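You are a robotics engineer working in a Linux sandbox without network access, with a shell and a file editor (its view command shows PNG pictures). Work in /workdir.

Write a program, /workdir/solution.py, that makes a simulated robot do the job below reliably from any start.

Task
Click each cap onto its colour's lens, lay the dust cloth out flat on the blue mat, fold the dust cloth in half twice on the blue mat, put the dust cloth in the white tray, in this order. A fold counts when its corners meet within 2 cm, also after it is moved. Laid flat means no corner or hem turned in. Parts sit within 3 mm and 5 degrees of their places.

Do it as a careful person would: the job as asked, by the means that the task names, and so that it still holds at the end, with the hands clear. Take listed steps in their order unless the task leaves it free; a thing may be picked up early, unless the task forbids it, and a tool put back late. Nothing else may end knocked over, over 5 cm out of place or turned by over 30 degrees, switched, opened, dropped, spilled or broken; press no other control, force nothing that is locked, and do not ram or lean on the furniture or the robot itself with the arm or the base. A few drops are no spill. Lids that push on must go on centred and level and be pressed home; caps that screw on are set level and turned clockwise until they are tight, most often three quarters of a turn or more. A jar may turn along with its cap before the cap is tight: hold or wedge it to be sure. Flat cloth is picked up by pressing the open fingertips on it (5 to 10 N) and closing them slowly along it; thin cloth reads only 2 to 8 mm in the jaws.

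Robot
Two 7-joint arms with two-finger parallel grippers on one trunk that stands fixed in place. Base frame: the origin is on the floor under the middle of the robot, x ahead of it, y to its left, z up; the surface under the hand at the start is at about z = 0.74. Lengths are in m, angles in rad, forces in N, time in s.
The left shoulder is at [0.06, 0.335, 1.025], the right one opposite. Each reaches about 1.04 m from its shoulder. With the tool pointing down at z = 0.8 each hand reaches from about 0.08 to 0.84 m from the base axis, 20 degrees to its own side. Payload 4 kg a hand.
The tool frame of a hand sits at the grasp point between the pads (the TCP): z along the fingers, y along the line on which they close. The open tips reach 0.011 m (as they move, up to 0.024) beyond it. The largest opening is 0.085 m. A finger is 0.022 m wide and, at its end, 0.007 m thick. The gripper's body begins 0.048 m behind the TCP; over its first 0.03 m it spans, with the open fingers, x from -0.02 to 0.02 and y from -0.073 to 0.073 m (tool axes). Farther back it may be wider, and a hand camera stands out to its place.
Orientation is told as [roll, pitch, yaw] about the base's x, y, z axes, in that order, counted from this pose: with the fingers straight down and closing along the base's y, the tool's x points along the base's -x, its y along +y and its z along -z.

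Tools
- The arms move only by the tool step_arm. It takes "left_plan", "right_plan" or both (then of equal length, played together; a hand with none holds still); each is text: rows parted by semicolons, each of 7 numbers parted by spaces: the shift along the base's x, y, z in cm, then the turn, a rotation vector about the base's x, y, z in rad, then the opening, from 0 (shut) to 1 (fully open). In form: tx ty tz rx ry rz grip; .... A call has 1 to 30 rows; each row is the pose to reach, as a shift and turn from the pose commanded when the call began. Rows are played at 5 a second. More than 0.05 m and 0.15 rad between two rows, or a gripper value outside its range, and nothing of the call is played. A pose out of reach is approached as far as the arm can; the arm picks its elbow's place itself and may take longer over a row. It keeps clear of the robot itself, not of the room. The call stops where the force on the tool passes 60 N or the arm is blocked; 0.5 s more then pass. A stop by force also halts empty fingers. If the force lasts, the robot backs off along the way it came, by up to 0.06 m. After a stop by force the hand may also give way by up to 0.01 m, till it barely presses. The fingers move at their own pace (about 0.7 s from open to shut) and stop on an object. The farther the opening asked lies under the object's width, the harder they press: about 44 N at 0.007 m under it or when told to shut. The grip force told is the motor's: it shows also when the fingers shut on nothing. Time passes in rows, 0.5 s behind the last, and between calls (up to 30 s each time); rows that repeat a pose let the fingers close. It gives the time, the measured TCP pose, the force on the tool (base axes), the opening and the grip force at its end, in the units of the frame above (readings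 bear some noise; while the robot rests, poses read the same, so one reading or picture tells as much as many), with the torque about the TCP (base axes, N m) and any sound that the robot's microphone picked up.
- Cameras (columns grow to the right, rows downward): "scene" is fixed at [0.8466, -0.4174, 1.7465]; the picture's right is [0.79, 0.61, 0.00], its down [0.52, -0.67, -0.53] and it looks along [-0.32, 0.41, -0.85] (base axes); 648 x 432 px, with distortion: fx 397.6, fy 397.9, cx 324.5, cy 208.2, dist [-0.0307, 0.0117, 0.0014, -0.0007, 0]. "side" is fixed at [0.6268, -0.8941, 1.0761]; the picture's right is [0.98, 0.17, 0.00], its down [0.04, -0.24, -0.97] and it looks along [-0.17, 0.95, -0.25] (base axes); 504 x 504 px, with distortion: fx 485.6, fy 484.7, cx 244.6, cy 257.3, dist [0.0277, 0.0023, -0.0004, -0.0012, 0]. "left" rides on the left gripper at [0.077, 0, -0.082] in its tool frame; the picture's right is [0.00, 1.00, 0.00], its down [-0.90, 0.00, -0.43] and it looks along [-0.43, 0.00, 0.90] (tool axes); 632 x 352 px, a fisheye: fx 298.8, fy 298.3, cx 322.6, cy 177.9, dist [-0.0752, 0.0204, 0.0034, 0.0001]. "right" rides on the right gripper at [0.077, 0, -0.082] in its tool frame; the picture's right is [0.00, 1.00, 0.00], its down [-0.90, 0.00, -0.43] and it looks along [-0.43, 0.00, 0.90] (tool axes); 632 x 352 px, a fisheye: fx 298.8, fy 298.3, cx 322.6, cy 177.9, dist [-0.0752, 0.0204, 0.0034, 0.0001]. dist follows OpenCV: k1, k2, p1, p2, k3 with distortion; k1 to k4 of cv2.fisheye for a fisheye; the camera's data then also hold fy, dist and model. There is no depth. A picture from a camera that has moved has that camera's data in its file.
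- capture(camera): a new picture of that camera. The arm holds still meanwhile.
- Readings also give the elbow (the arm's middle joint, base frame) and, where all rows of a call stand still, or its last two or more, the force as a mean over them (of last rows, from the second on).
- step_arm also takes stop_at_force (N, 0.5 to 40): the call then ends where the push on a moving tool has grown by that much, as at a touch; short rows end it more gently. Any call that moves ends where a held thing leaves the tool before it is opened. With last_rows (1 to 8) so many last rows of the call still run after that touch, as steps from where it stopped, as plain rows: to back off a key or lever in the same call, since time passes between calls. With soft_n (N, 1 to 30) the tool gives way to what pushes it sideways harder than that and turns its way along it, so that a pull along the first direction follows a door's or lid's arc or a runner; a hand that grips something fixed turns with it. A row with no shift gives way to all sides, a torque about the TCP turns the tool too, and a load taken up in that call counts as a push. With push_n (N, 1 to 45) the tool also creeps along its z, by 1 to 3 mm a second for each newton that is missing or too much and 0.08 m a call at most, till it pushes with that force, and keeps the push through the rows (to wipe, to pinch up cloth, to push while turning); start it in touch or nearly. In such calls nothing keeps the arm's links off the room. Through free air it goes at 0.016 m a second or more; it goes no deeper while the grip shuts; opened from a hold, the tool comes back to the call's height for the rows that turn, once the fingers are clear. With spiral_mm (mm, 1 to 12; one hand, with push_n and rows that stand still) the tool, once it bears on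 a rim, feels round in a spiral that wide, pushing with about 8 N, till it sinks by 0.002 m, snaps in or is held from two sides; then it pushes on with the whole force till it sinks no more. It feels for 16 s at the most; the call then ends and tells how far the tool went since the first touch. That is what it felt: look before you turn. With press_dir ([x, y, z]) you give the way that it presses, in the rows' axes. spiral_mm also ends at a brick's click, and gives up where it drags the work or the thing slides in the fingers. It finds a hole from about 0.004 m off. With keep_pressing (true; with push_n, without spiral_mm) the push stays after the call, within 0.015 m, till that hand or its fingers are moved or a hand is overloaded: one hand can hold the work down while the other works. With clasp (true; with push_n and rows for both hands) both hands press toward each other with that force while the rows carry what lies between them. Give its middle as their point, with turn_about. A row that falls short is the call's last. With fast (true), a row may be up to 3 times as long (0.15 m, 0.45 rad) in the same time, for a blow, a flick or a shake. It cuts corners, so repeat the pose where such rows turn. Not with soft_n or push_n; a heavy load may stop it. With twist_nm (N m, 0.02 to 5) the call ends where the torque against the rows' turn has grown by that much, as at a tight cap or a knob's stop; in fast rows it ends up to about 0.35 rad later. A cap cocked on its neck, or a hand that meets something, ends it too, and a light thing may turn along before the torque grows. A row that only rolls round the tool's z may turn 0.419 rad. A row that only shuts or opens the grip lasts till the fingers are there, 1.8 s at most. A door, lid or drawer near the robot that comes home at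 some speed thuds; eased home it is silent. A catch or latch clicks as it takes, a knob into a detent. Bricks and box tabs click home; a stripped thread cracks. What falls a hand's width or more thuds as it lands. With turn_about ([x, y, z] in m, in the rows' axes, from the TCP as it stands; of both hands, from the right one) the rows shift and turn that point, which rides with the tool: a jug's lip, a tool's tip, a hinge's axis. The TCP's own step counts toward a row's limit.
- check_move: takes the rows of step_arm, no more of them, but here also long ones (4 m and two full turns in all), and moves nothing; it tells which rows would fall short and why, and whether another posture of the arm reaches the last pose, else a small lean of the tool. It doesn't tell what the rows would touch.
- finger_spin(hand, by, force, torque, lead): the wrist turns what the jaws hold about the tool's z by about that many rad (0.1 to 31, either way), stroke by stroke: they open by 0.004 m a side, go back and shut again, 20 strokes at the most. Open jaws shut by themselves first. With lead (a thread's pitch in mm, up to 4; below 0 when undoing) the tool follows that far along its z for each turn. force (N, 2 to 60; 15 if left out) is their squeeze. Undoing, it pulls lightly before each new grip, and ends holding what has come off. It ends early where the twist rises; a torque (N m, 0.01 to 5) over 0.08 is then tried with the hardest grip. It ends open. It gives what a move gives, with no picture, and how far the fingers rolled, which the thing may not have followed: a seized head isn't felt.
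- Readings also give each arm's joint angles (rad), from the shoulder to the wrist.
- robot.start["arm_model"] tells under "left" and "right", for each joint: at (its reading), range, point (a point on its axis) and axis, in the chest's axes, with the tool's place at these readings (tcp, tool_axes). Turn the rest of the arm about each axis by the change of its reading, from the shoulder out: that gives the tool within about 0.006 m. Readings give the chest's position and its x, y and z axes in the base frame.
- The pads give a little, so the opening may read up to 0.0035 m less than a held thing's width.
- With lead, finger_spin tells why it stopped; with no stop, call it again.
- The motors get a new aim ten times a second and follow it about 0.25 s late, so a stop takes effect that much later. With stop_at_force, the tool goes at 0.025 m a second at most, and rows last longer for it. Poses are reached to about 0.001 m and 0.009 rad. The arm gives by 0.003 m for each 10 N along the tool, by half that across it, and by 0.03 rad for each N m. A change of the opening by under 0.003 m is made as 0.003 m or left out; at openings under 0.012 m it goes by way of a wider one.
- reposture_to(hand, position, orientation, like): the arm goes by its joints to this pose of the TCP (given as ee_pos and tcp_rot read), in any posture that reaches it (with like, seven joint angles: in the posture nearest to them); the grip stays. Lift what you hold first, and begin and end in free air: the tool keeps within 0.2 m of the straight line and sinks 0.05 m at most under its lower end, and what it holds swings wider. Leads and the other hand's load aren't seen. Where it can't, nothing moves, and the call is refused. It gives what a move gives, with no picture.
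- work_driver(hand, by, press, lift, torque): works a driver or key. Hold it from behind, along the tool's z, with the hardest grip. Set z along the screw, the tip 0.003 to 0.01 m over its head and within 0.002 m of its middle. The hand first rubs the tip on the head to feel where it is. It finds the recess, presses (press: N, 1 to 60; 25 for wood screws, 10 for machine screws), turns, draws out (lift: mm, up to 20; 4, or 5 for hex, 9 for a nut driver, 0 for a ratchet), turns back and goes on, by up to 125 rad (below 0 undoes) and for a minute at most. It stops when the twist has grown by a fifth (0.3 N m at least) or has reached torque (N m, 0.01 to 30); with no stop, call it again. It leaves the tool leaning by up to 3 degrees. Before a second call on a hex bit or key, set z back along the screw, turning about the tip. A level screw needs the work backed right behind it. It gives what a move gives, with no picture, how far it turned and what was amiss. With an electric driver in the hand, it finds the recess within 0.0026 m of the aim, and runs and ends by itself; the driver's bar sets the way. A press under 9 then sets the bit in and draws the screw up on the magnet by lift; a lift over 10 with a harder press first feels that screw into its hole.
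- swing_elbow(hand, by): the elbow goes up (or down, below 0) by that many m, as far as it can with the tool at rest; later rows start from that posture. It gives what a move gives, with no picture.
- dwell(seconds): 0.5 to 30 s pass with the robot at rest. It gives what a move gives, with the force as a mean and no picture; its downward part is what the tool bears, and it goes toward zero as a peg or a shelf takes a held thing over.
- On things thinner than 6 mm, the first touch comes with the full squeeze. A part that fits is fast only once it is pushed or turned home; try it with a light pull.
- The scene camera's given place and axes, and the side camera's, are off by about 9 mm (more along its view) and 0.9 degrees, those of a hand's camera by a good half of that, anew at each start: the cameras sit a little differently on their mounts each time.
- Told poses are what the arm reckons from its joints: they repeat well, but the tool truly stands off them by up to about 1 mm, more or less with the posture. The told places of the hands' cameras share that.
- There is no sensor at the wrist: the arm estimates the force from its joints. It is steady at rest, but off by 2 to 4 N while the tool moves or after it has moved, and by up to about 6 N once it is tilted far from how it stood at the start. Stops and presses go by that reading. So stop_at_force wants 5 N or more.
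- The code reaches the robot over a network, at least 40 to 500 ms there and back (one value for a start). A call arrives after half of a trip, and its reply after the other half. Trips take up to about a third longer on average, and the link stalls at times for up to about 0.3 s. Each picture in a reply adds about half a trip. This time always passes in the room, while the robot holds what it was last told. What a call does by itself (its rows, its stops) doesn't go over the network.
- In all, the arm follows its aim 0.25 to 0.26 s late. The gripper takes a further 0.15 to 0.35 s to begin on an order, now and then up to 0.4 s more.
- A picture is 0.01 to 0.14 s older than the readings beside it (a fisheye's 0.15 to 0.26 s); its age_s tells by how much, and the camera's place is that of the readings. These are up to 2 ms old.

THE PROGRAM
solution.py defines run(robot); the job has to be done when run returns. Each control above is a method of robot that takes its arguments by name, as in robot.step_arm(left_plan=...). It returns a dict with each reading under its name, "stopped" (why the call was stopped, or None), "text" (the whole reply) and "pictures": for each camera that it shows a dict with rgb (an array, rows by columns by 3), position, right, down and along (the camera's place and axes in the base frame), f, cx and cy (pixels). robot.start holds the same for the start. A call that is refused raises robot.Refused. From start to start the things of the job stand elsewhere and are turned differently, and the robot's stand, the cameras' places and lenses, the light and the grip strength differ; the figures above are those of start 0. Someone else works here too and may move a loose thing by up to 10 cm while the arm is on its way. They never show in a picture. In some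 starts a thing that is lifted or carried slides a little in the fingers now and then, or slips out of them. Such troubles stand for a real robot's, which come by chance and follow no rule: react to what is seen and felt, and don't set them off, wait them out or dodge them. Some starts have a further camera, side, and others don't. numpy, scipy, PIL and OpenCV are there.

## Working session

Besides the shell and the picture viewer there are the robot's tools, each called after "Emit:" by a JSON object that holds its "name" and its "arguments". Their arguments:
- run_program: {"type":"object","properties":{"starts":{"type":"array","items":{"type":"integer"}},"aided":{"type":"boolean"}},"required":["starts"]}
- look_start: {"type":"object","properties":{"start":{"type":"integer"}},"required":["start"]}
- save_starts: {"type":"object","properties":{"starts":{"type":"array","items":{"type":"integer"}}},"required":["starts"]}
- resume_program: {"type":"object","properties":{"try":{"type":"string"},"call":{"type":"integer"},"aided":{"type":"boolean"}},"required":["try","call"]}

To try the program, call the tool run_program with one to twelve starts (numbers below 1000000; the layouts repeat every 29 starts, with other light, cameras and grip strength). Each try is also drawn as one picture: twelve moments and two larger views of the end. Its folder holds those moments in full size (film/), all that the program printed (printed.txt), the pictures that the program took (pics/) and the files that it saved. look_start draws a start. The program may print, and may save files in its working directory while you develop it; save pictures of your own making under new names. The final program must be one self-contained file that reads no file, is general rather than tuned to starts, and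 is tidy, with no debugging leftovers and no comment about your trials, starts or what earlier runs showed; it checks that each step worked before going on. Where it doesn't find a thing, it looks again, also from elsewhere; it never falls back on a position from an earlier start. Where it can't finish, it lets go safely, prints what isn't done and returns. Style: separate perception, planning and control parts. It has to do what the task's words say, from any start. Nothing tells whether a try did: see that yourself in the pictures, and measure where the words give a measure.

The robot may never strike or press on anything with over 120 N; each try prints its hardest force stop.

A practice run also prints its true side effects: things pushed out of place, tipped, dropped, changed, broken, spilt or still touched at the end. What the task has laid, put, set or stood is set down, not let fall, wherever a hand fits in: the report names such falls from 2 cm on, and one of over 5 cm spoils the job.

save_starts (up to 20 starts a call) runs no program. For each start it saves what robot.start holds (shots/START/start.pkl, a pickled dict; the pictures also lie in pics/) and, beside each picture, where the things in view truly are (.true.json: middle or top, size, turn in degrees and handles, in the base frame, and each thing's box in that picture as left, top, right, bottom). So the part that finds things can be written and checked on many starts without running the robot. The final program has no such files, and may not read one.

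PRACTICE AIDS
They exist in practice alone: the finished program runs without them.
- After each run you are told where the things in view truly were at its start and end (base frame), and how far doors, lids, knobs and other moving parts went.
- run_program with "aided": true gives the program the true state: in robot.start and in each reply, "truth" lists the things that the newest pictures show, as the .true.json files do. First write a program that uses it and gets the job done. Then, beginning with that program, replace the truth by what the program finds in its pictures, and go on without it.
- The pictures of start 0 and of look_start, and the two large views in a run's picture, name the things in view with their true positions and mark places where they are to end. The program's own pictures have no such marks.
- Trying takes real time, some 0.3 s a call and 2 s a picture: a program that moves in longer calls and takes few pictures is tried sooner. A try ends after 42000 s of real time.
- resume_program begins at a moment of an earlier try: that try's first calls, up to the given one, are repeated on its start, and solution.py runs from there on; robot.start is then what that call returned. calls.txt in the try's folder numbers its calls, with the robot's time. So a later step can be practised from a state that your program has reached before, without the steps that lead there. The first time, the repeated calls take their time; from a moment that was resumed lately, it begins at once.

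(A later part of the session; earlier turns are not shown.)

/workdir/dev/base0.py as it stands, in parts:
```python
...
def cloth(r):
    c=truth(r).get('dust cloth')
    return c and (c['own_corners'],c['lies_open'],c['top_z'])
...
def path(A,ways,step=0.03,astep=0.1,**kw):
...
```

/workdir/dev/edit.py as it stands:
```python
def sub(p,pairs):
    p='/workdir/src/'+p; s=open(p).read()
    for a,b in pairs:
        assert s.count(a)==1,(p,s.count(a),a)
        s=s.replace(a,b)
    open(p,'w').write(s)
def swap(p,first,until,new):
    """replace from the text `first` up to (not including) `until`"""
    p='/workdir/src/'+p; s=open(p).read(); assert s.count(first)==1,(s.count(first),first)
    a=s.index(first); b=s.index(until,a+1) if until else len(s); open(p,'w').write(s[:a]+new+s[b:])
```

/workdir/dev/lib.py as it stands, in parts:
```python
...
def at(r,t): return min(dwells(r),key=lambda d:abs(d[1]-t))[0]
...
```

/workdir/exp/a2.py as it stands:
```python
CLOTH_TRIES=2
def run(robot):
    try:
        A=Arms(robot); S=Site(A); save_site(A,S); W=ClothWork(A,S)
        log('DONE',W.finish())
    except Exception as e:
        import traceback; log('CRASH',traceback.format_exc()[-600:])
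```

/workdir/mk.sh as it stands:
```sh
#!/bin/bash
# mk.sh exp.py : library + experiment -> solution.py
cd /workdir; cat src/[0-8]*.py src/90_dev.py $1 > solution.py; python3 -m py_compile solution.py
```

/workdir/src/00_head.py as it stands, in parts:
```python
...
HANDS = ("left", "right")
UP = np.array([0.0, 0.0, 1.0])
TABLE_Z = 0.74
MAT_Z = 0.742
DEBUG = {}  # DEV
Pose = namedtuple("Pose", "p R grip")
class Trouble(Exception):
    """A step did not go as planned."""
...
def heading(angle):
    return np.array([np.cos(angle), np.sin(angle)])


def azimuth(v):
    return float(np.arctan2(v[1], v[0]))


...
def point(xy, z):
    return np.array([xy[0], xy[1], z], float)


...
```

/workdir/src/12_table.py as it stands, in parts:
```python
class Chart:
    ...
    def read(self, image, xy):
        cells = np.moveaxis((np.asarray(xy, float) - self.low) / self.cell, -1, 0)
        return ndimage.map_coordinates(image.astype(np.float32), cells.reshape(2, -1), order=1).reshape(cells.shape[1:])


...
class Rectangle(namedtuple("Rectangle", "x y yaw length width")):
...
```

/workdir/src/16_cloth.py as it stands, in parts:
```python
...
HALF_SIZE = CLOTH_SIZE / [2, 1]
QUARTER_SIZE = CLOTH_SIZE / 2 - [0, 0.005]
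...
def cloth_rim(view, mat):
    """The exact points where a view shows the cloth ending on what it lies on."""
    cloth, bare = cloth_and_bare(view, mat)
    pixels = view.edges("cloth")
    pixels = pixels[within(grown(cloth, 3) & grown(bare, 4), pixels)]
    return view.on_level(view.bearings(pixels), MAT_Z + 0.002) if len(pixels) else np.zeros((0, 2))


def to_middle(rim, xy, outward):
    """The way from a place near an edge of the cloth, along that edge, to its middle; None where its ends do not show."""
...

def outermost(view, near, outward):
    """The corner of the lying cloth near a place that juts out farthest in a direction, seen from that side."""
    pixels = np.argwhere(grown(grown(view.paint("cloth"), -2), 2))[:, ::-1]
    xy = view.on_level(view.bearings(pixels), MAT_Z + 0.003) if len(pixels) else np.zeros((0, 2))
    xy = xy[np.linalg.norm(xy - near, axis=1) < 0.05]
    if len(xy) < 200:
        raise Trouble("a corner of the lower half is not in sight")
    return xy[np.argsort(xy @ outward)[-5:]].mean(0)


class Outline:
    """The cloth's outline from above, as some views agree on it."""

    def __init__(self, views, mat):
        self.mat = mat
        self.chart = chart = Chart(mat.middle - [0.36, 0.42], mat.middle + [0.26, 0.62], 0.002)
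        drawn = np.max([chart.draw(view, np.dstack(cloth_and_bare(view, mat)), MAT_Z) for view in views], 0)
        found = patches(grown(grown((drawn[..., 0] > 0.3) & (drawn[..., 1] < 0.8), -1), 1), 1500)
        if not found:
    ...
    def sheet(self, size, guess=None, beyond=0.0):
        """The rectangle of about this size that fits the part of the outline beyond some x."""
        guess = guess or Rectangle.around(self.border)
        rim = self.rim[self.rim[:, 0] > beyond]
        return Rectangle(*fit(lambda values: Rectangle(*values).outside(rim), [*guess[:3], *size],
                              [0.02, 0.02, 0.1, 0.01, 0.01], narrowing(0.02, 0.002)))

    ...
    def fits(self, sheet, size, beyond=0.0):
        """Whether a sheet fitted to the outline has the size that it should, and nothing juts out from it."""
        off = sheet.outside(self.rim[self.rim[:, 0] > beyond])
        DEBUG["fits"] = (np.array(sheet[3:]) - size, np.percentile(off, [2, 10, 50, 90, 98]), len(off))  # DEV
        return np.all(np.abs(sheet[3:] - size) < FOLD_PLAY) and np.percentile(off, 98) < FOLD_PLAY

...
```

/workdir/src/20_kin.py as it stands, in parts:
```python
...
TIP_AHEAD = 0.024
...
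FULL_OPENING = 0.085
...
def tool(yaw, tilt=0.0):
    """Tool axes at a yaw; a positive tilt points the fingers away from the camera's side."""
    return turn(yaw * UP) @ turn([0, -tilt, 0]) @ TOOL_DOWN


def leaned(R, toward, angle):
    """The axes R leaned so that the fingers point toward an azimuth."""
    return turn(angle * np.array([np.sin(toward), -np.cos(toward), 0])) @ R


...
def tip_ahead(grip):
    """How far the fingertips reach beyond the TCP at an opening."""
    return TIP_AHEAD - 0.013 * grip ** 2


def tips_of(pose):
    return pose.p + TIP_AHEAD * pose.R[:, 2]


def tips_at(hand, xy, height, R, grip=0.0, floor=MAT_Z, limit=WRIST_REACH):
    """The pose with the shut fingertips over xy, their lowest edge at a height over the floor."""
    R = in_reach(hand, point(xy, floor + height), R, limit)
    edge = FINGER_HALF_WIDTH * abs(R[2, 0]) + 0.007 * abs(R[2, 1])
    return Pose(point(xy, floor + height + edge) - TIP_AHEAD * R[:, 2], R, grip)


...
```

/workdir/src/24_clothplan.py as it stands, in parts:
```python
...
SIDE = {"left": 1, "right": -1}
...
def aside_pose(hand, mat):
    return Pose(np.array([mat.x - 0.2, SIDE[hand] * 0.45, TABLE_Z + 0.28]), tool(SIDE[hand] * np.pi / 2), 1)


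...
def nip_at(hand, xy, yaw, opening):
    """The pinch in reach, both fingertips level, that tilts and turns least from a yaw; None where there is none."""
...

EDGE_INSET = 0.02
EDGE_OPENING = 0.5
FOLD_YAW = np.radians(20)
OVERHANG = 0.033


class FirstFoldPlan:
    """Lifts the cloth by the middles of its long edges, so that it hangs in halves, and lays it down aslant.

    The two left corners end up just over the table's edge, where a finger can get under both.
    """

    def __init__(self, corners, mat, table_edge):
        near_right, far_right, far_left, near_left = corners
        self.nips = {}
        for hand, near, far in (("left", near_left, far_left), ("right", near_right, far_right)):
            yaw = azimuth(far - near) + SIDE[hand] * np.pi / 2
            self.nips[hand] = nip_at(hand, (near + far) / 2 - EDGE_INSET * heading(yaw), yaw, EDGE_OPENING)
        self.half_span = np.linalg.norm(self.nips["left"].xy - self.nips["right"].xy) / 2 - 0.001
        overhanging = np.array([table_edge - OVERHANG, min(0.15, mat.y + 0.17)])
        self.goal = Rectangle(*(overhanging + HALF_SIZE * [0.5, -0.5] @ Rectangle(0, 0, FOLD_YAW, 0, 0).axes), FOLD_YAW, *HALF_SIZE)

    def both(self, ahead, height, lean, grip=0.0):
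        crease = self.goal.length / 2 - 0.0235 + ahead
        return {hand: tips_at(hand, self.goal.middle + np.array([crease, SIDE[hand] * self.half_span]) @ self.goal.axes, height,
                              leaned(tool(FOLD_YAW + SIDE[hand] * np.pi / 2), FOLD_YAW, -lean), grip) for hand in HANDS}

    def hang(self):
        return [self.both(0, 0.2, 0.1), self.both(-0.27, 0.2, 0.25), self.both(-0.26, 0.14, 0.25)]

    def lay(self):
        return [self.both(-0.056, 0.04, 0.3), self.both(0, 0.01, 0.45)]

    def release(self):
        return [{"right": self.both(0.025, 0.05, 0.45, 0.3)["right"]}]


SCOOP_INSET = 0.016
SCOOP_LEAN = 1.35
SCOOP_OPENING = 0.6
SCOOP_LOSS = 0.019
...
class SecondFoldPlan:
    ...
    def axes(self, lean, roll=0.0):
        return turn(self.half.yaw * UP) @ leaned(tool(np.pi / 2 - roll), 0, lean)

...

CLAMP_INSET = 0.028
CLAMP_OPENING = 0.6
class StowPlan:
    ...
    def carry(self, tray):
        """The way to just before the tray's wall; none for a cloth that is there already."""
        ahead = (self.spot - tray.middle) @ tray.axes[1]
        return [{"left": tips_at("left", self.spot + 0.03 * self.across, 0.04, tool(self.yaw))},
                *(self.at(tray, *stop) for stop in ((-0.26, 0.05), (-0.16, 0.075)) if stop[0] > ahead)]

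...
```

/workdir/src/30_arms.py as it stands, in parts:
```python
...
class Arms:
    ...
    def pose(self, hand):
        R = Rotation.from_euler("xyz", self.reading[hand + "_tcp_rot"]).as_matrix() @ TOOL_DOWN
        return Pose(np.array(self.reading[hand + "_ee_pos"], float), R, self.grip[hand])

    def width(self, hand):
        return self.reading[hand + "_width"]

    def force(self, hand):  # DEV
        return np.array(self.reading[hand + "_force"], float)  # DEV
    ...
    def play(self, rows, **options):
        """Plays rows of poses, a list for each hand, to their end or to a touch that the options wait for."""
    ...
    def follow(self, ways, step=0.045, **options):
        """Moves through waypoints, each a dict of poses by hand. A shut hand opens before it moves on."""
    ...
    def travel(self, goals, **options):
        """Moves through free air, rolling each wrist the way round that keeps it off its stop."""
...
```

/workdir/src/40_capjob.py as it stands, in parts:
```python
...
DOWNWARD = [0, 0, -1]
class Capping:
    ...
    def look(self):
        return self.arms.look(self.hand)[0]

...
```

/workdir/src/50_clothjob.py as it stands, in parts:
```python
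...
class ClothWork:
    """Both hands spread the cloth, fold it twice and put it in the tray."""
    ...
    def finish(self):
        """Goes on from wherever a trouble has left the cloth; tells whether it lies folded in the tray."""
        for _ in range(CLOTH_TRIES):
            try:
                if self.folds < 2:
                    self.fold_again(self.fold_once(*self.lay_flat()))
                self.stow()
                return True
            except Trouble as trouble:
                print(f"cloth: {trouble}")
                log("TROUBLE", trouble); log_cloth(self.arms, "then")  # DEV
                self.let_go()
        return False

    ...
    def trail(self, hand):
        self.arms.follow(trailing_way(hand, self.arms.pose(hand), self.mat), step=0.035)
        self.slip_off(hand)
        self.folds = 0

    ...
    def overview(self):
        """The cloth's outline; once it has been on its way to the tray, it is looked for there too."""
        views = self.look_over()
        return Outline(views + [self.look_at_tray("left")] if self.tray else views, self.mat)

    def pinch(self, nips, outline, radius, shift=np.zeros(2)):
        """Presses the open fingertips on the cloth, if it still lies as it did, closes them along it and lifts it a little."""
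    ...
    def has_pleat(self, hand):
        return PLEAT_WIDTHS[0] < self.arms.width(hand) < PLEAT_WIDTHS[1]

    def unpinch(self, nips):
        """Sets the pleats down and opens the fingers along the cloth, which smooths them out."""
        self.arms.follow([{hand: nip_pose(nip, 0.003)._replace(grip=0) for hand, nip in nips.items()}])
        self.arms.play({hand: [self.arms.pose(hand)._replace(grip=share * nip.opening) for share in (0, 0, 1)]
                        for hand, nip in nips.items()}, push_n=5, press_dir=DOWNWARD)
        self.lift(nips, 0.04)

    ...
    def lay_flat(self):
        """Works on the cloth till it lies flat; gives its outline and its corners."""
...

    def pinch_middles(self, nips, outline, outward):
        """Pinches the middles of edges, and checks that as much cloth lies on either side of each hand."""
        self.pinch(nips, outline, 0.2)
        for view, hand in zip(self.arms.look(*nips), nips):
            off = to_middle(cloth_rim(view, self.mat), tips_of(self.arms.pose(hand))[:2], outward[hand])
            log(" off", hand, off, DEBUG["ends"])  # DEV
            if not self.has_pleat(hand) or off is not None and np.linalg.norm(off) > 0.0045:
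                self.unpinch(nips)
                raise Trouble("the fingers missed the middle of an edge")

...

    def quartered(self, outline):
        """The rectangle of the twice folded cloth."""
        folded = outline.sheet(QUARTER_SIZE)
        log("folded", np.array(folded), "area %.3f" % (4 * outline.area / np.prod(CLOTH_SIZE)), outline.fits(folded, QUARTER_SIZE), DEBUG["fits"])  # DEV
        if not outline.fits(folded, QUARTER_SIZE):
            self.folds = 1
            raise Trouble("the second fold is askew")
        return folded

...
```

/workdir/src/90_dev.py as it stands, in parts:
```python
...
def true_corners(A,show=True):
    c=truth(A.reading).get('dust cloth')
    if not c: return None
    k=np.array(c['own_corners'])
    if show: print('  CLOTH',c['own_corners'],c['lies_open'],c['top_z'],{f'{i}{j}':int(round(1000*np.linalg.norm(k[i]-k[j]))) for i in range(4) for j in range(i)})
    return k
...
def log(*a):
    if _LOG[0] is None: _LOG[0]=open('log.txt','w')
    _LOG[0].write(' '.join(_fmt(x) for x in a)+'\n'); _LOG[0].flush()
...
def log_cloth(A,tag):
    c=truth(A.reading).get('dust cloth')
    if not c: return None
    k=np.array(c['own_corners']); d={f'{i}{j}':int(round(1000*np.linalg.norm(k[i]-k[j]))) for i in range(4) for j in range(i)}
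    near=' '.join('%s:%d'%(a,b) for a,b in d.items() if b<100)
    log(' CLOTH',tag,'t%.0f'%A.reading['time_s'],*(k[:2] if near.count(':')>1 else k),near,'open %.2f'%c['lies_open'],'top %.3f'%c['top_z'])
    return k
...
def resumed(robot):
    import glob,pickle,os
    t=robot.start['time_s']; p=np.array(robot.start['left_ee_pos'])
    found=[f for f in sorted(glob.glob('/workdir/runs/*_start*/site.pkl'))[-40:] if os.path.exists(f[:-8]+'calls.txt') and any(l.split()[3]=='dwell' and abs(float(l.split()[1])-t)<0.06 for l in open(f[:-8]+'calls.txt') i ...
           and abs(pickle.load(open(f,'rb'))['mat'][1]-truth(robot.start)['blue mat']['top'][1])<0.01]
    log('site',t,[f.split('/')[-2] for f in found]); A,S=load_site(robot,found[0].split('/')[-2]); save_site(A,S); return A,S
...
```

```bash
cd /workdir && cat >> src/90_dev.py <<'EOF'
def peek(A,hand,T,phi,elev=0.6,d=0.16):
    R=tool(phi,np.pi/2-elev-0.445); cam=np.array(T)-d*np.array([np.cos(elev)*np.cos(phi),np.cos(elev)*np.sin(phi),-np.sin(elev)])
    g=Pose(cam-R@[0.077,0,-0.082],R,1); up=g._replace(p=g.p+0.08*UP)
    A.travel({hand:up}); A.follow([{hand:g}]); v=A.look(hand)[0]; A.follow([{hand:up}]); return v
def gaps(A,tag,ref):
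    k=true_corners(A,0)
    if k is None: return
    log('  ',tag,*((k[1:,:2]-k[0,:2])@Rectangle(0,0,ref,0,0).axes.T),'max %.0f'%(1000*np.linalg.norm(k[:,None]-k[None],axis=2).max()),'w%.1f'%(1000*A.width('left')))
EOF
cat > exp/r8.py <<'EOF'
def run(robot):
    A,S=resumed(robot); W=ClothWork(A,S)
    try:
        o=W.overview(); q=o.sheet(QUARTER_SIZE); A.travel({'right':aside_pose('right',S.mat)})
        k=q.corners
        peek(A,'left',point((k[2]+k[3])/2,0.752),q.yaw-np.pi/2,0.5,0.19)
        peek(A,'left',point(k[2],0.752),q.yaw-np.pi/2-0.6,0.55)
        peek(A,'left',point(k[3],0.752),q.yaw-0.1,0.45,0.17)
        peek(A,'left',point(k[0],0.747),q.yaw+0.1,0.5,0.15)
    except Exception as t:
        import traceback; log('CRASH',traceback.format_exc()[-600:])
EOF
./mk.sh exp/r8.py; python3 -c "
exec(open('dev/lib.py').read())
for r,t in (('074_start13',222),('074_start17',202),('078_start21',216),('077_start6',189)): print(r,at(r,t))"
```

```text
074_start13 131
074_start17 118
078_start21 118
077_start6 93
```

Emit:
{"name": "resume_program", "arguments": {"try": "074_start13", "call": 131, "aided": true}}

```text
start 13: the program ran to its end; ended at 257 s after 26 calls; force stops 0; side effects: none; picture: runs/079_start13/film.png
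truly, at the start (base frame, m): purple lens cap middle [0.667, -0.4, 0.746], turned -1.0 degrees; red lens cap middle [0.607, -0.423, 0.746], turned -87.0 degrees; yellow lens cap middle [0.455, -0.392, 0.746], turned -18.0 degrees; green lens cap middle [0.742, -0.405, 0.746], turned -67.0 degrees; blue lens cap middle [0.541, -0.421, 0.746], turned 109.0 degrees; dust cloth middle [0.655, 0.016, 0.751], its own corners [[0.489, -0.154, 0.743], [0.65, -0.119, 0.743], [0.825, 0.176, 0.761], [0.682, 0.14, 0.743]], 39% lying open; blue mat top [0.675, -0.01, 0.742], turned -90.0 degrees; white tray top [0.646, 0.384, 0.744], turned -96.0 degrees; chamber cover middle [0.58, -0.57, 0.757], turned -90.0 degrees; scrap tray middle [0.72, -0.57, 0.751], turned -90.0 degrees
truly, at the end (base frame, m): purple lens cap middle [0.667, -0.4, 0.746], turned -1.0 degrees; red lens cap middle [0.607, -0.423, 0.746], turned -87.0 degrees; yellow lens cap middle [0.455, -0.392, 0.746], turned -18.0 degrees; green lens cap middle [0.742, -0.405, 0.746], turned -67.0 degrees; blue lens cap middle [0.541, -0.421, 0.746], turned 109.0 degrees; dust cloth middle [0.562, -0.038, 0.748], its own corners [[0.498, -0.137, 0.747], [0.502, -0.132, 0.748], [0.5, -0.127, 0.748], [0.502, -0.128, 0.747]], 25% lying open; blue mat top [0.675, -0.01, 0.742], turned -90.0 degrees; white tray top [0.646, 0.384, 0.744], turned -96.0 degrees; chamber cover middle [0.58, -0.57, 0.757], turned -90.0 degrees; scrap tray middle [0.72, -0.57, 0.751], turned -90.0 degrees
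```

Emit:
{"name": "resume_program", "arguments": {"try": "074_start17", "call": 118, "aided": true}}

```text
start 17: the program ran to its end; ended at 239 s after 26 calls; force stops 0; side effects: none; picture: runs/080_start17/film.png
truly, at the start (base frame, m): purple lens cap middle [0.741, -0.307, 0.746], turned -53.0 degrees; red lens cap middle [0.626, -0.312, 0.746], turned -160.0 degrees; yellow lens cap middle [0.471, -0.359, 0.746], turned -129.0 degrees; green lens cap middle [0.684, -0.345, 0.746], turned -88.0 degrees; blue lens cap middle [0.558, -0.326, 0.746], turned -156.0 degrees; dust cloth middle [0.643, 0.06, 0.751], its own corners [[0.528, -0.148, 0.743], [0.673, -0.072, 0.743], [0.766, 0.26, 0.762], [0.635, 0.188, 0.743]], 38% lying open; blue mat top [0.675, 0.09, 0.742], turned -90.0 degrees; white tray top [0.649, 0.485, 0.744], turned -91.0 degrees
truly, at the end (base frame, m): purple lens cap middle [0.741, -0.307, 0.746], turned -53.0 degrees; red lens cap middle [0.626, -0.312, 0.746], turned -160.0 degrees; yellow lens cap middle [0.471, -0.359, 0.746], turned -129.0 degrees; green lens cap middle [0.684, -0.345, 0.746], turned -88.0 degrees; blue lens cap middle [0.558, -0.326, 0.746], turned -156.0 degrees; dust cloth middle [0.551, -0.042, 0.749], its own corners [[0.507, -0.147, 0.743], [0.498, -0.145, 0.749], [0.497, -0.144, 0.745], [0.506, -0.144, 0.745]], 26% lying open; blue mat top [0.675, 0.09, 0.742], turned -90.0 degrees; white tray top [0.649, 0.485, 0.744], turned -91.0 degrees; chamber cover middle [0.58, -0.47, 0.757], turned -90.0 degrees; scrap tray middle [0.72, -0.47, 0.751], turned -90.0 degrees
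```

```bash
cd /workdir && cat > /tmp/m.py <<'EOF'
exec(open('/workdir/dev/lib.py').read())
ims=[]
for r in ('079_start13','080_start17'):
    fs=sorted(glob.glob(f'/workdir/runs/{r}/pics/*left.png'))[-4:]
    ims.append([cv2.resize(cv2.imread(f)[40:320,90:560],None,fx=1.5,fy=1.5,interpolation=cv2.INTER_CUBIC) for f in fs])
cv2.imwrite('/workdir/v/m1.png',np.vstack([np.hstack([ims[0][k],ims[1][k]]) for k in range(4)]))
EOF
python3 /tmp/m.py; grep CRASH -A8 runs/079*/log.txt runs/080*/log.txt
```

```text
(no output)
```

View /workdir/v/m1.png

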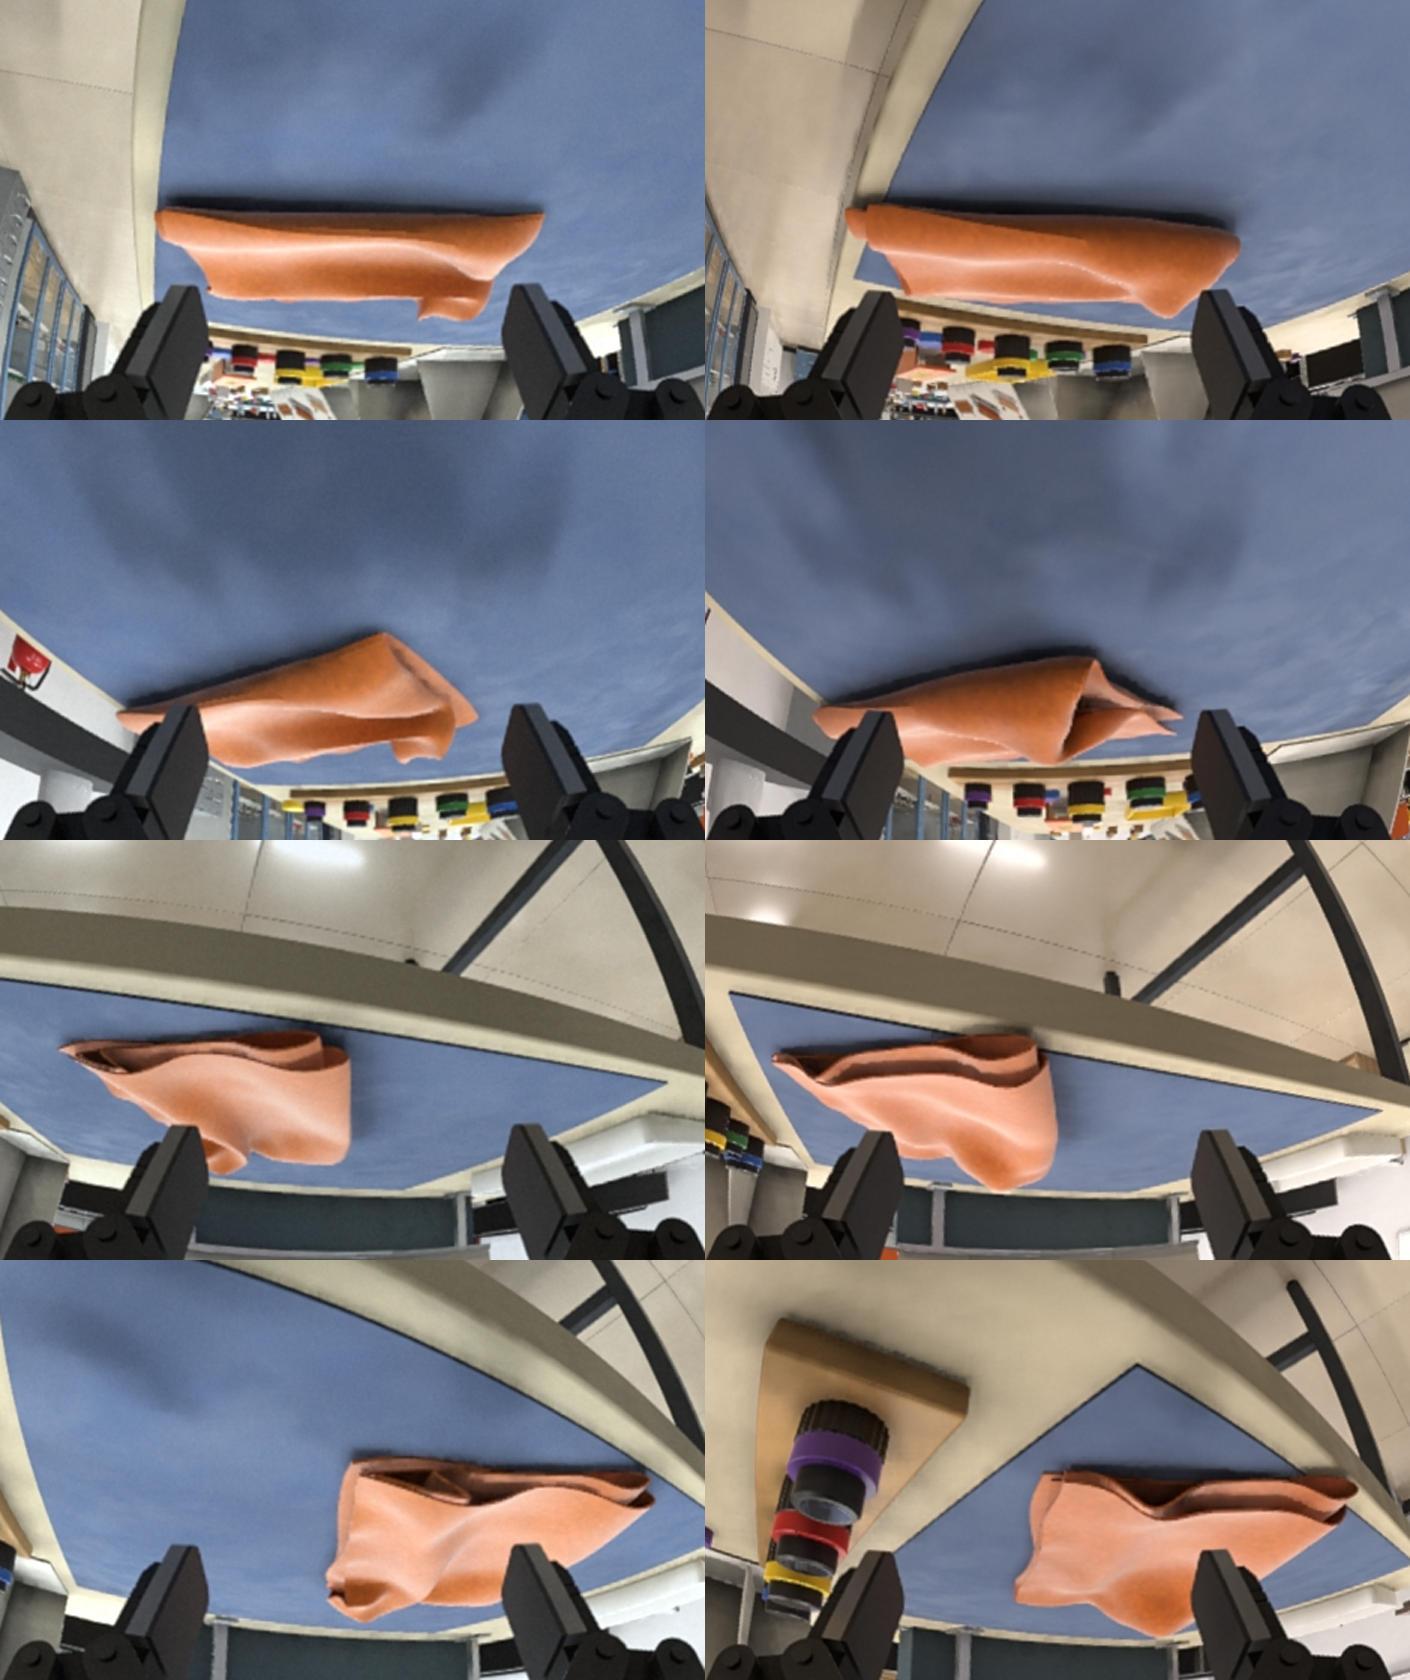

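```bash
cd /workdir && cat > exp/r9.py <<'EOF'
def clamp(A,q,inset,w0,l0,l1,end=None,force=8,along=0):
    """pin at inset from the apex; leans l0->l1 point the fingers inward"""
    al,ac=q.axes; apex=q.middle+q.width/2*ac+along*al; end=inset if end is None else end
    def at(s,h=0):
        w=w0*(1-s); lean=l0+(l1-l0)*s; R=leaned(tool(q.yaw+np.pi),q.yaw-np.pi/2,lean); y=R[:,1]*np.sign(R[:2,1]@ac)
        pin=apex-(inset+(end-inset)*s)*ac
        outer=point(pin+(w*y)[:2],MAT_Z+0.001+h+0.007*np.sin(lean)); mid=outer-w/2*y
        return Pose(mid-tip_ahead(w/FULL_OPENING)*R[:,2],R,w/FULL_OPENING)
    A.travel({'left':at(0,0.05)}); A.follow([{'left':at(0,0.004)}],stop_at_force=15)
    A.play({'left':[at(0,0.004)]*3},push_n=force,press_dir=DOWNWARD); dz=A.pose('left').p[2]-at(0).p[2]; A.look('left')
    rows=[at(s) for s in np.linspace(0.1,1,10)]+[at(1)]*2
    p0=at(0).p[2]; z0=A.pose('left').p[2]
    rows=[r._replace(p=point(r.p,z0+(r.p[2]-p0)*FOLLOW)) for r in rows]
    A.play({'left':rows},push_n=force,press_dir=DOWNWARD)
    log(' clamp',inset,w0,l0,l1,end,'dz',dz,'end dz',A.pose('left').p[2]-at(1).p[2],'F',A.force('left')/1000,'w%.1f'%(1000*A.width('left')))
    return apex-end*ac
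FOLLOW=0
def trial(W,*args,**kw):
    A=W.arms; o=W.overview(); q=o.sheet(QUARTER_SIZE); gaps(A,'before',q.yaw); ac=q.axes[1]
    spot=clamp(A,q,*args,**kw); R=tool(q.yaw+np.pi)
    A.follow([{'left':tips_at('left',spot+0.01*ac,0.03,R)}],step=0.02); A.look('left'); gaps(A,'lifted',q.yaw)
    A.follow([{'left':tips_at('left',spot+d*ac,h,R)} for d,h in ((0.03,0.07),(0.06,0.055),(0.087,0.015))],step=0.03)
    A.follow([{'left':tips_at('left',spot+0.09*ac,0.06,R,0.2)}]); gaps(A,'after',q.yaw)
def run(robot):
    A,S=resumed(robot); W=ClothWork(A,S)
    try:
        trial(W,0.028,0.05,0.17,0.17)
        trial(W,0.028,0.05,0.12,0.4)
        trial(W,0.032,0.05,0.3,0.3,end=0.02)
    except Exception as t:
        import traceback; log('CRASH',traceback.format_exc()[-600:])
EOF
./mk.sh exp/r9.py
```

```text
(no output)
```

Emit:
{"name": "resume_program", "arguments": {"try": "079_start13", "call": 131, "aided": true}}

```text
start 13: the program ran to its end; ended at 290 s after 47 calls; force stops 0; side effects: lc cloth on the floor; picture: runs/081_start13/film.png
truly, at the start (base frame, m): purple lens cap middle [0.667, -0.4, 0.746], turned -1.0 degrees; red lens cap middle [0.607, -0.423, 0.746], turned -87.0 degrees; yellow lens cap middle [0.455, -0.392, 0.746], turned -18.0 degrees; green lens cap middle [0.742, -0.405, 0.746], turned -67.0 degrees; blue lens cap middle [0.541, -0.421, 0.746], turned 109.0 degrees; dust cloth middle [0.655, 0.016, 0.751], its own corners [[0.489, -0.154, 0.743], [0.65, -0.119, 0.743], [0.825, 0.176, 0.761], [0.682, 0.14, 0.743]], 39% lying open; blue mat top [0.675, -0.01, 0.742], turned -90.0 degrees; white tray top [0.646, 0.384, 0.744], turned -96.0 degrees; chamber cover middle [0.58, -0.57, 0.757], turned -90.0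 degrees; scrap tray middle [0.72, -0.57, 0.751], turned -90.0 degrees
truly, at the end (base frame, m): purple lens cap middle [0.667, -0.4, 0.746], turned -1.0 degrees; red lens cap middle [0.607, -0.423, 0.746], turned -87.0 degrees; yellow lens cap middle [0.455, -0.392, 0.746], turned -18.0 degrees; green lens cap middle [0.742, -0.405, 0.746], turned -67.0 degrees; blue lens cap middle [0.541, -0.421, 0.746], turned 109.0 degrees; dust cloth middle [0.42, 0.212, 0.477], its own corners [[0.454, 0.156, 0.398], [0.447, 0.216, 0.347], [0.473, 0.169, 0.375], [0.454, 0.172, 0.399]], 18% lying open; blue mat top [0.675, -0.01, 0.742], turned -90.0 degrees; white tray top [0.646, 0.384, 0.744], turned -96.0 degrees; white tray middle [0.646, 0.384, 0.755], turned -96.0 degrees
```

Emit:
{"name": "resume_program", "arguments": {"try": "078_start21", "call": 118, "aided": true}}

```text
start 21: the program ran to its end; ended at 292 s after 47 calls; force stops 0; side effects: lc cloth on the floor; picture: runs/082_start21/film.png
truly, at the start (base frame, m): purple lens cap middle [0.69, -0.371, 0.746], turned 178.0 degrees; red lens cap middle [0.614, -0.418, 0.746], turned 17.0 degrees; yellow lens cap middle [0.455, -0.388, 0.746], turned -31.0 degrees; green lens cap middle [0.677, -0.439, 0.746], turned -78.0 degrees; blue lens cap middle [0.513, -0.452, 0.746], turned -177.0 degrees; dust cloth middle [0.7, -0.01, 0.751], its own corners [[0.552, -0.195, 0.743], [0.706, -0.146, 0.743], [0.856, 0.166, 0.761], [0.714, 0.117, 0.743]], 39% lying open; blue mat top [0.675, -0.01, 0.742], turned -90.0 degrees; white tray top [0.629, 0.379, 0.744], turned -88.0 degrees; chamber cover middle [0.58, -0.57, 0.757], turned -90.0 degrees; scrap tray middle [0.72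, -0.57, 0.751], turned -90.0 degrees
truly, at the end (base frame, m): purple lens cap middle [0.69, -0.371, 0.746], turned 178.0 degrees; red lens cap middle [0.614, -0.418, 0.746], turned 17.0 degrees; yellow lens cap middle [0.455, -0.388, 0.746], turned -31.0 degrees; green lens cap middle [0.677, -0.439, 0.746], turned -78.0 degrees; blue lens cap middle [0.513, -0.452, 0.746], turned -177.0 degrees; dust cloth middle [0.423, 0.198, 0.009], its own corners [[0.504, 0.124, 0.001], [0.405, 0.086, 0.001], [0.445, 0.062, 0.001], [0.49, 0.116, 0.002]], 28% lying open; blue mat top [0.675, -0.01, 0.742], turned -90.0 degrees; white tray top [0.629, 0.379, 0.744], turned -88.0 degrees; white tray middle [0.629, 0.379, 0.755], turned -88.0 degrees
```

```bash
cd /workdir && for d in runs/081* runs/082*; do echo == $d; grep -v "^site\|straighten\|^tray\|CLOTH" $d/log.txt | cut -c1-170; done
cat > /tmp/m.py <<'EOF'
exec(open('/workdir/dev/lib.py').read())
rows=[]
for r in sys.argv[1:]:
    fs=sorted(glob.glob(f'/workdir/runs/{r}*/pics/*left.png'))[-9:]; fs=[fs[k] for k in (1,2,4,5,7,8)]
    rows.append([cv2.resize(cv2.imread(f)[90:300,200:440],None,fx=1.1,fy=1.1,interpolation=cv2.INTER_CUBIC)[::-1,::-1] for f in fs])
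cv2.imwrite('/workdir/v/m1.png',np.vstack([np.hstack(r) for r in rows]))
EOF
python3 /tmp/m.py 081 082
```

```text
== runs/081_start13
   before [5.7 2.9] [5.9 8.3] [7.3 6.6] max 10 w85.1
 clamp 0.0280 0.0500 0.1700 0.1700 0.0280 dz 0.0002 end dz -0.0002 F [-2.2 2.4 7.1] w4.0
   lifted [5.6 5.2] [6.3 9.2] [8.3 6.2] max 11 w2.0
   after [5.6 5.2] [7.2 8.8] [8.3 6.2] max 11 w16.7
   before [5.7 5.0] [7.5 8.6] [8.4 6.0] max 11 w85.1
 clamp 0.0280 0.0500 0.1200 0.4000 0.0280 dz -0.0001 end dz -0.0014 F [-2.9 0.5 6.8] w2.0
   lifted [5.7 5.0] [6.6 9.1] [7.5 6.4] max 11 w2.0
   after [5.7 5.0] [7.5 8.6] [7.5 6.4] max 12 w17.3
   before [5.9 4.8] [7.8 8.4] [7.7 6.1] max 12 w85.1
 clamp 0.0320 0.0500 0.3000 0.3000 0.0200 dz -0.0001 end dz -0.0007 F [-3.1 0.0 10.3] w2.3
   lifted [5.4 3.9] [7.8 8.4] [7.7 6.1] max 12 w2.3
   after [24 48] [18.0 4.2] [10.5 11.4] max 70 w17.3
== runs/082_start21
   before [5.5 -13.3] [10.8 -10.9] [2.0 4.7] max 18 w85.1
 clamp 0.0280 0.0500 0.1700 0.1700 0.0280 dz -0.0002 end dz -0.0004 F [-0.9 2.6 7.1] w8.4
   lifted [6.9 -5.9] [12.7 -2.5] [2.0 4.7] max 13 w6.4
   after [6.1 -5.3] [11.1 -1.4] [1.7 6.1] max 13 w17.1
   before [6.2 -5.2] [11.1 -1.3] [1.6 6.1] max 13 w84.8
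 clamp 0.0280 0.0500 0.1200 0.4000 0.0280 dz -0.0009 end dz -0.0003 F [-1.3 3.4 7.6] w6.7
   lifted [5.9 -3.8] [11.7 -0.4] [0.8 6.7] max 13 w4.5
   after [10.2 -17.4] [13.9 -32] [0.8 6.7] max 41 w17.6
   before [9.8 -17.6] [13.3 -32] [0.9 6.6] max 41 w85.1
 clamp 0.0320 0.0500 0.3000 0.3000 0.0200 dz -0.0029 end dz 0.0028 F [-1.1 -0.6 7.8] w5.6
   lifted [12.1 -14.3] [15.3 -31] [1.5 7.5] max 41 w4.8
   after [-91 29] [-74 -11.3] [-9.9 6.7] max 96 w16.8
```

View /workdir/v/m1.png

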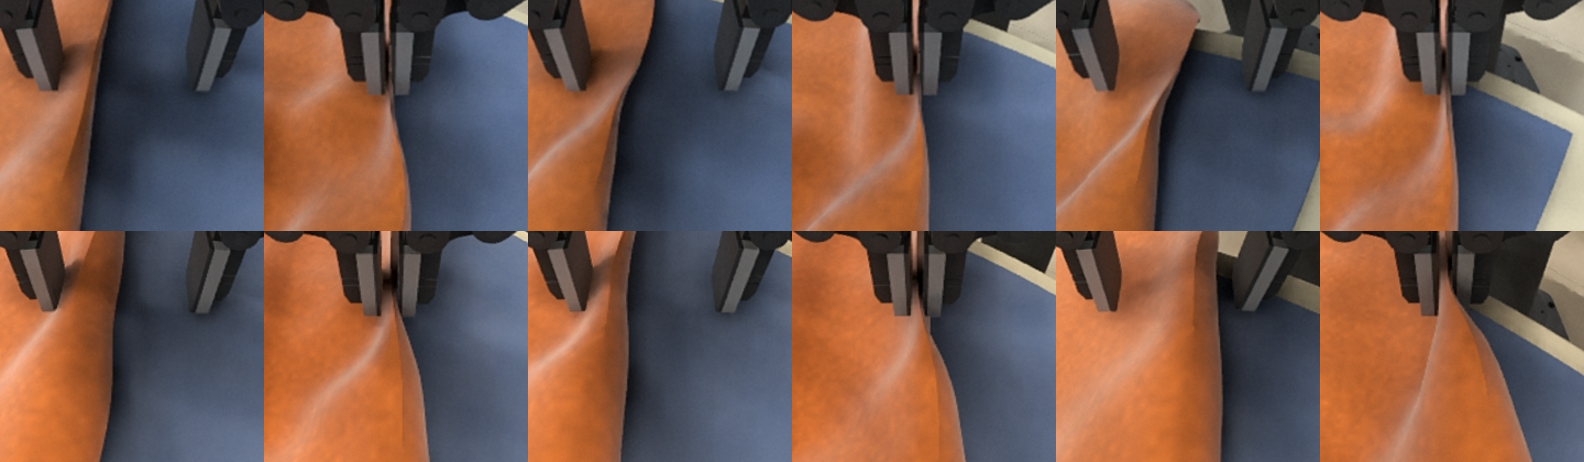

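```bash
cd /workdir && cp -r src src_bak_082 && cat > /tmp/e2.py <<'EOF'
import sys; sys.path.insert(0,'/workdir/dev')
from edit import *
P='24_clothplan.py'; J='50_clothjob.py'
swap(P,'EDGE_INSET = 0.02','CLAMP_INSET = ','''EDGE_INSET = 0.02
EDGE_OPENING = 0.5
OVERHANG = 0.03
PLEAT_HEIGHT = 0.018


class FirstFoldPlan:
    """Lifts the cloth by the middles of its long edges, so that it hangs in halves, and lays it down.

    The two free edges end up just over the table's edge, where a finger can get under both.
    """

    def __init__(self, corners, mat, table_edge):
        near_right, far_right, far_left, near_left = corners
        self.nips, self.outward = {}, {}
        for hand, near, far in (("left", near_left, far_left), ("right", near_right, far_right)):
            self.outward[hand] = yaw = azimuth(far - near) + SIDE[hand] * np.pi / 2
            self.nips[hand] = nip_at(hand, (near + far) / 2 - EDGE_INSET * heading(yaw), yaw, EDGE_OPENING)
        self.half_span = np.linalg.norm(self.nips["left"].xy - self.nips["right"].xy) / 2 - 0.001
        self.end = np.array([table_edge - OVERHANG + HALF_SIZE[0] - PLEAT_HEIGHT, np.clip(0, mat.y - 0.08, mat.y + 0.08)])

    def both(self, ahead, height, lean, grip=0.0):
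        return {hand: tips_at(hand, self.end + [ahead, SIDE[hand] * self.half_span], height,
                              leaned(tool(SIDE[hand] * np.pi / 2), 0, -lean), grip) for hand in HANDS}

    def hang(self):
        return [self.both(0, 0.2, 0.1), self.both(-0.22, 0.2, 0.25), self.both(-0.21, 0.14, 0.25)]

    def lay(self):
        return [self.both(-0.056, 0.04, 0.3), self.both(0, 0.01, 0.45)]

    def release(self):
        return [self.both(0.025, 0.05, 0.45, 0.3)]


CREASE_INSET = 0.024
SCOOP_LEAN = 1.3
SCOOP_OPENING = 0.6


class SecondFoldPlan:
    """Hangs the halved cloth in halves again and lays it down sideways on the mat.

    The left hand pinches the middle of the crease; the right one takes the overhanging edges from above and below.
    """

    def __init__(self, half, mat, table_edge):
        self.yaw, self.along = half.yaw, half.axes[0]
        self.nips = {"left": nip_at("left", half.middle + (half.length / 2 - CREASE_INSET) * self.along, half.yaw + np.pi, EDGE_OPENING)}
        self.outward = {"left": half.yaw}
        self.spot = half.middle + self.along * (table_edge - 0.008 - half.x) / self.along[0]
        self.span = np.linalg.norm(self.nips["left"].xy - self.spot) - 0.011
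        self.end = np.array([mat.x - mat.length / 2 + 0.045, min(mat.y + mat.width / 2 - 0.04, 0.19)])

    def lower_finger_at(self, back, z, grip=SCOOP_OPENING, lean=SCOOP_LEAN):
        R = leaned(tool(self.yaw - np.pi / 2), self.yaw, lean)
        tip = point(self.spot - back * self.along, TABLE_Z + z)
        return {"right": Pose(tip + R[:, 1] * grip * FULL_OPENING / 2 - tip_ahead(grip) * R[:, 2], R, grip)}

    def approach(self):
        return [self.lower_finger_at(0.02, 0.13, lean=0.7), self.lower_finger_at(0.045, 0.02),
                self.lower_finger_at(0.04, -0.031), self.lower_finger_at(0, -0.031)]

    def scoop(self):
        return [self.lower_finger_at(0, 0.01), *(self.lower_finger_at(-0.01, 0.011, grip) for grip in (SCOOP_OPENING, 0.4, 0.25, 0.1, 0, 0, 0))]

    def both(self, aside, height, share, grip=0.0):
        """Both hands, a share of the way from letting the cloth hang to letting it trail."""
        roll = share * np.pi / 2
        R = leaned(tool(roll - np.pi / 2), 0, SCOOP_LEAN - 0.1)
        return {"right": Pose(point(self.end + [0, aside], MAT_Z + height) - TIP_AHEAD * R[:, 2], R, grip),
                "left": tips_at("left", self.end + [self.span, aside - PLEAT_HEIGHT * np.sin(roll)], height - 0.005 - PLEAT_HEIGHT * np.cos(roll),
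                                leaned(tool(np.pi), np.pi / 2, -0.45 * share), grip)}

    def hang(self):
        return [self.both(self.spot[1] - self.end[1], 0.17, 0), self.both(-0.22, 0.17, 0)]

    def lay(self):
        return [self.both(-0.17, 0.12, 0.25), self.both(-0.06, 0.04, 0.8), self.both(0, 0.015, 1)]

    def release(self):
        """The right hand slips out of the fold while the left one still holds it."""
        right = self.both(0, 0.015, 1, 0.15)["right"]
        return [{"right": right._replace(p=right.p - 0.05 * right.R[:, 2])}, {"left": self.both(0.025, 0.055, 1, 0.3)["left"]}]


''')
swap(J,'    def pinch_middles','    def quartered','''    def pinch_middles(self, plan, outline):
        """Pinches the middles of edges, and checks that as much cloth lies on either side of each hand."""
        self.pinch(plan.nips, outline, 0.2)
        for view, hand in zip(self.arms.look(*plan.nips), plan.nips):
            off = to_middle(cloth_rim(view, self.mat), tips_of(self.arms.pose(hand))[:2], plan.outward[hand])
            log(" off", hand, off, DEBUG["ends"])  # DEV
            if not self.has_pleat(hand) or off is not None and np.linalg.norm(off) > 0.0045:
                self.unpinch(plan.nips)
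                raise Trouble("the fingers missed the middle of an edge")

    def fold_once(self):
        outline, corners = self.lay_flat()
        plan = FirstFoldPlan(corners, self.mat, self.site.table_edge)
        self.pinch_middles(plan, outline)
        self.folds = 1
        self.carry(plan.hang(), 0.03)
        self.carry(plan.lay(), 0.025)
        self.arms.follow(plan.release(), step=0.03)

    def halved(self, outline):
        """The rectangle of the once folded cloth."""
        beyond = self.site.table_edge + 0.005
        half = outline.sheet(HALF_SIZE, Rectangle(beyond + 0.065, outline.border[:, 1].mean(), 0, *HALF_SIZE), beyond)
        log("half", np.array(half), outline.fits(half, HALF_SIZE, beyond), DEBUG["fits"])  # DEV
        if not outline.fits(half, HALF_SIZE, beyond):
            raise Trouble("the first fold is askew")
        return half

    def fold_again(self):
        outline = self.overview()
        plan = SecondFoldPlan(self.halved(outline), self.mat, self.site.table_edge)
        self.pinch_middles(plan, outline)
        first, *others = plan.approach()
        self.arms.travel(first)
        self.arms.follow(others)
        self.arms.follow(plan.scoop(), step=0.006)
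        log(" scoop", plan.spot, "w", 1000 * self.arms.width("right")); log_cloth(self.arms, "scooped"); self.arms.look("left")  # DEV
        if not self.has_pleat("right"):
            raise Trouble("the fingers did not get both edges")
        self.carry(plan.hang(), 0.03)
        gaps(self.arms, "hung", 0)  # DEV
        self.carry(plan.lay(), 0.02)
        gaps(self.arms, "laid", 0); self.arms.look("left")  # DEV
        self.arms.follow(plan.release(), step=0.015)
        gaps(self.arms, "released", 0)  # DEV
        self.folds = 2

''')
sub(J,[('''                if self.folds < 2:
                    self.fold_again(self.fold_once(*self.lay_flat()))
''','''                if self.folds == 0:
                    self.fold_once()
                if self.folds == 1:
                    self.fold_again()
''')])
swap('16_cloth.py','def outermost','class Outline','')
EOF
python3 /tmp/e2.py; sed -n '/class Rectangle/,/^class Chart/p' src/12_table.py | head -40; sed -i 's/CLOTH_TRIES=2/CLOTH_TRIES=1/' exp/a2.py; ./mk.sh exp/a2.py
```

```text
class Rectangle(namedtuple("Rectangle", "x y yaw length width")):
    @property
    def middle(self):
        return np.array([self.x, self.y])

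    @property
    def axes(self):
        return np.array([heading(self.yaw), heading(self.yaw + np.pi / 2)])

    @property
    def corners(self):
        signs = np.array([[-1, -1], [1, -1], [1, 1], [-1, 1]])
        return self.middle + (signs * [self.length / 2, self.width / 2]) @ self.axes

    def outside(self, xy):
        """How far points lie outside it; below 0 inside."""
        return (np.abs((xy - self.middle) @ self.axes.T) - [self.length / 2, self.width / 2]).max(-1)

    @classmethod
    def around(cls, xy):
        """The smallest one round some points, with its length along the side nearest to x."""
        middle, size, degrees = cv2.minAreaRect(np.float32(xy) * 1000)
        quarters = round(degrees / 90)
        length, width = size[::-1] if quarters % 2 else size
        return cls(middle[0] / 1000, middle[1] / 1000, np.radians(degrees - 90 * quarters), length / 1000, width / 1000)


def rough_mat(views):
    """The largest area of the mat's colour that the views show on the table."""
    chart = Chart((0.3, -0.9), (1.1, 0.9), 0.005)
    seen = np.max([chart.draw(view, grown(view.paint("mat"), -1), MAT_Z) for view in views], 0) > 0.5
    found = patches(grown(grown(seen, -3), 3), 2000)
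    if not found:
        raise Trouble("the blue mat is not in sight")
    return Rectangle.around(chart.xy[found[0]])


def mat_border(view, mat):
    """Rays to where the mat meets the bare table."""
    pixels = view.edges("mat")
```

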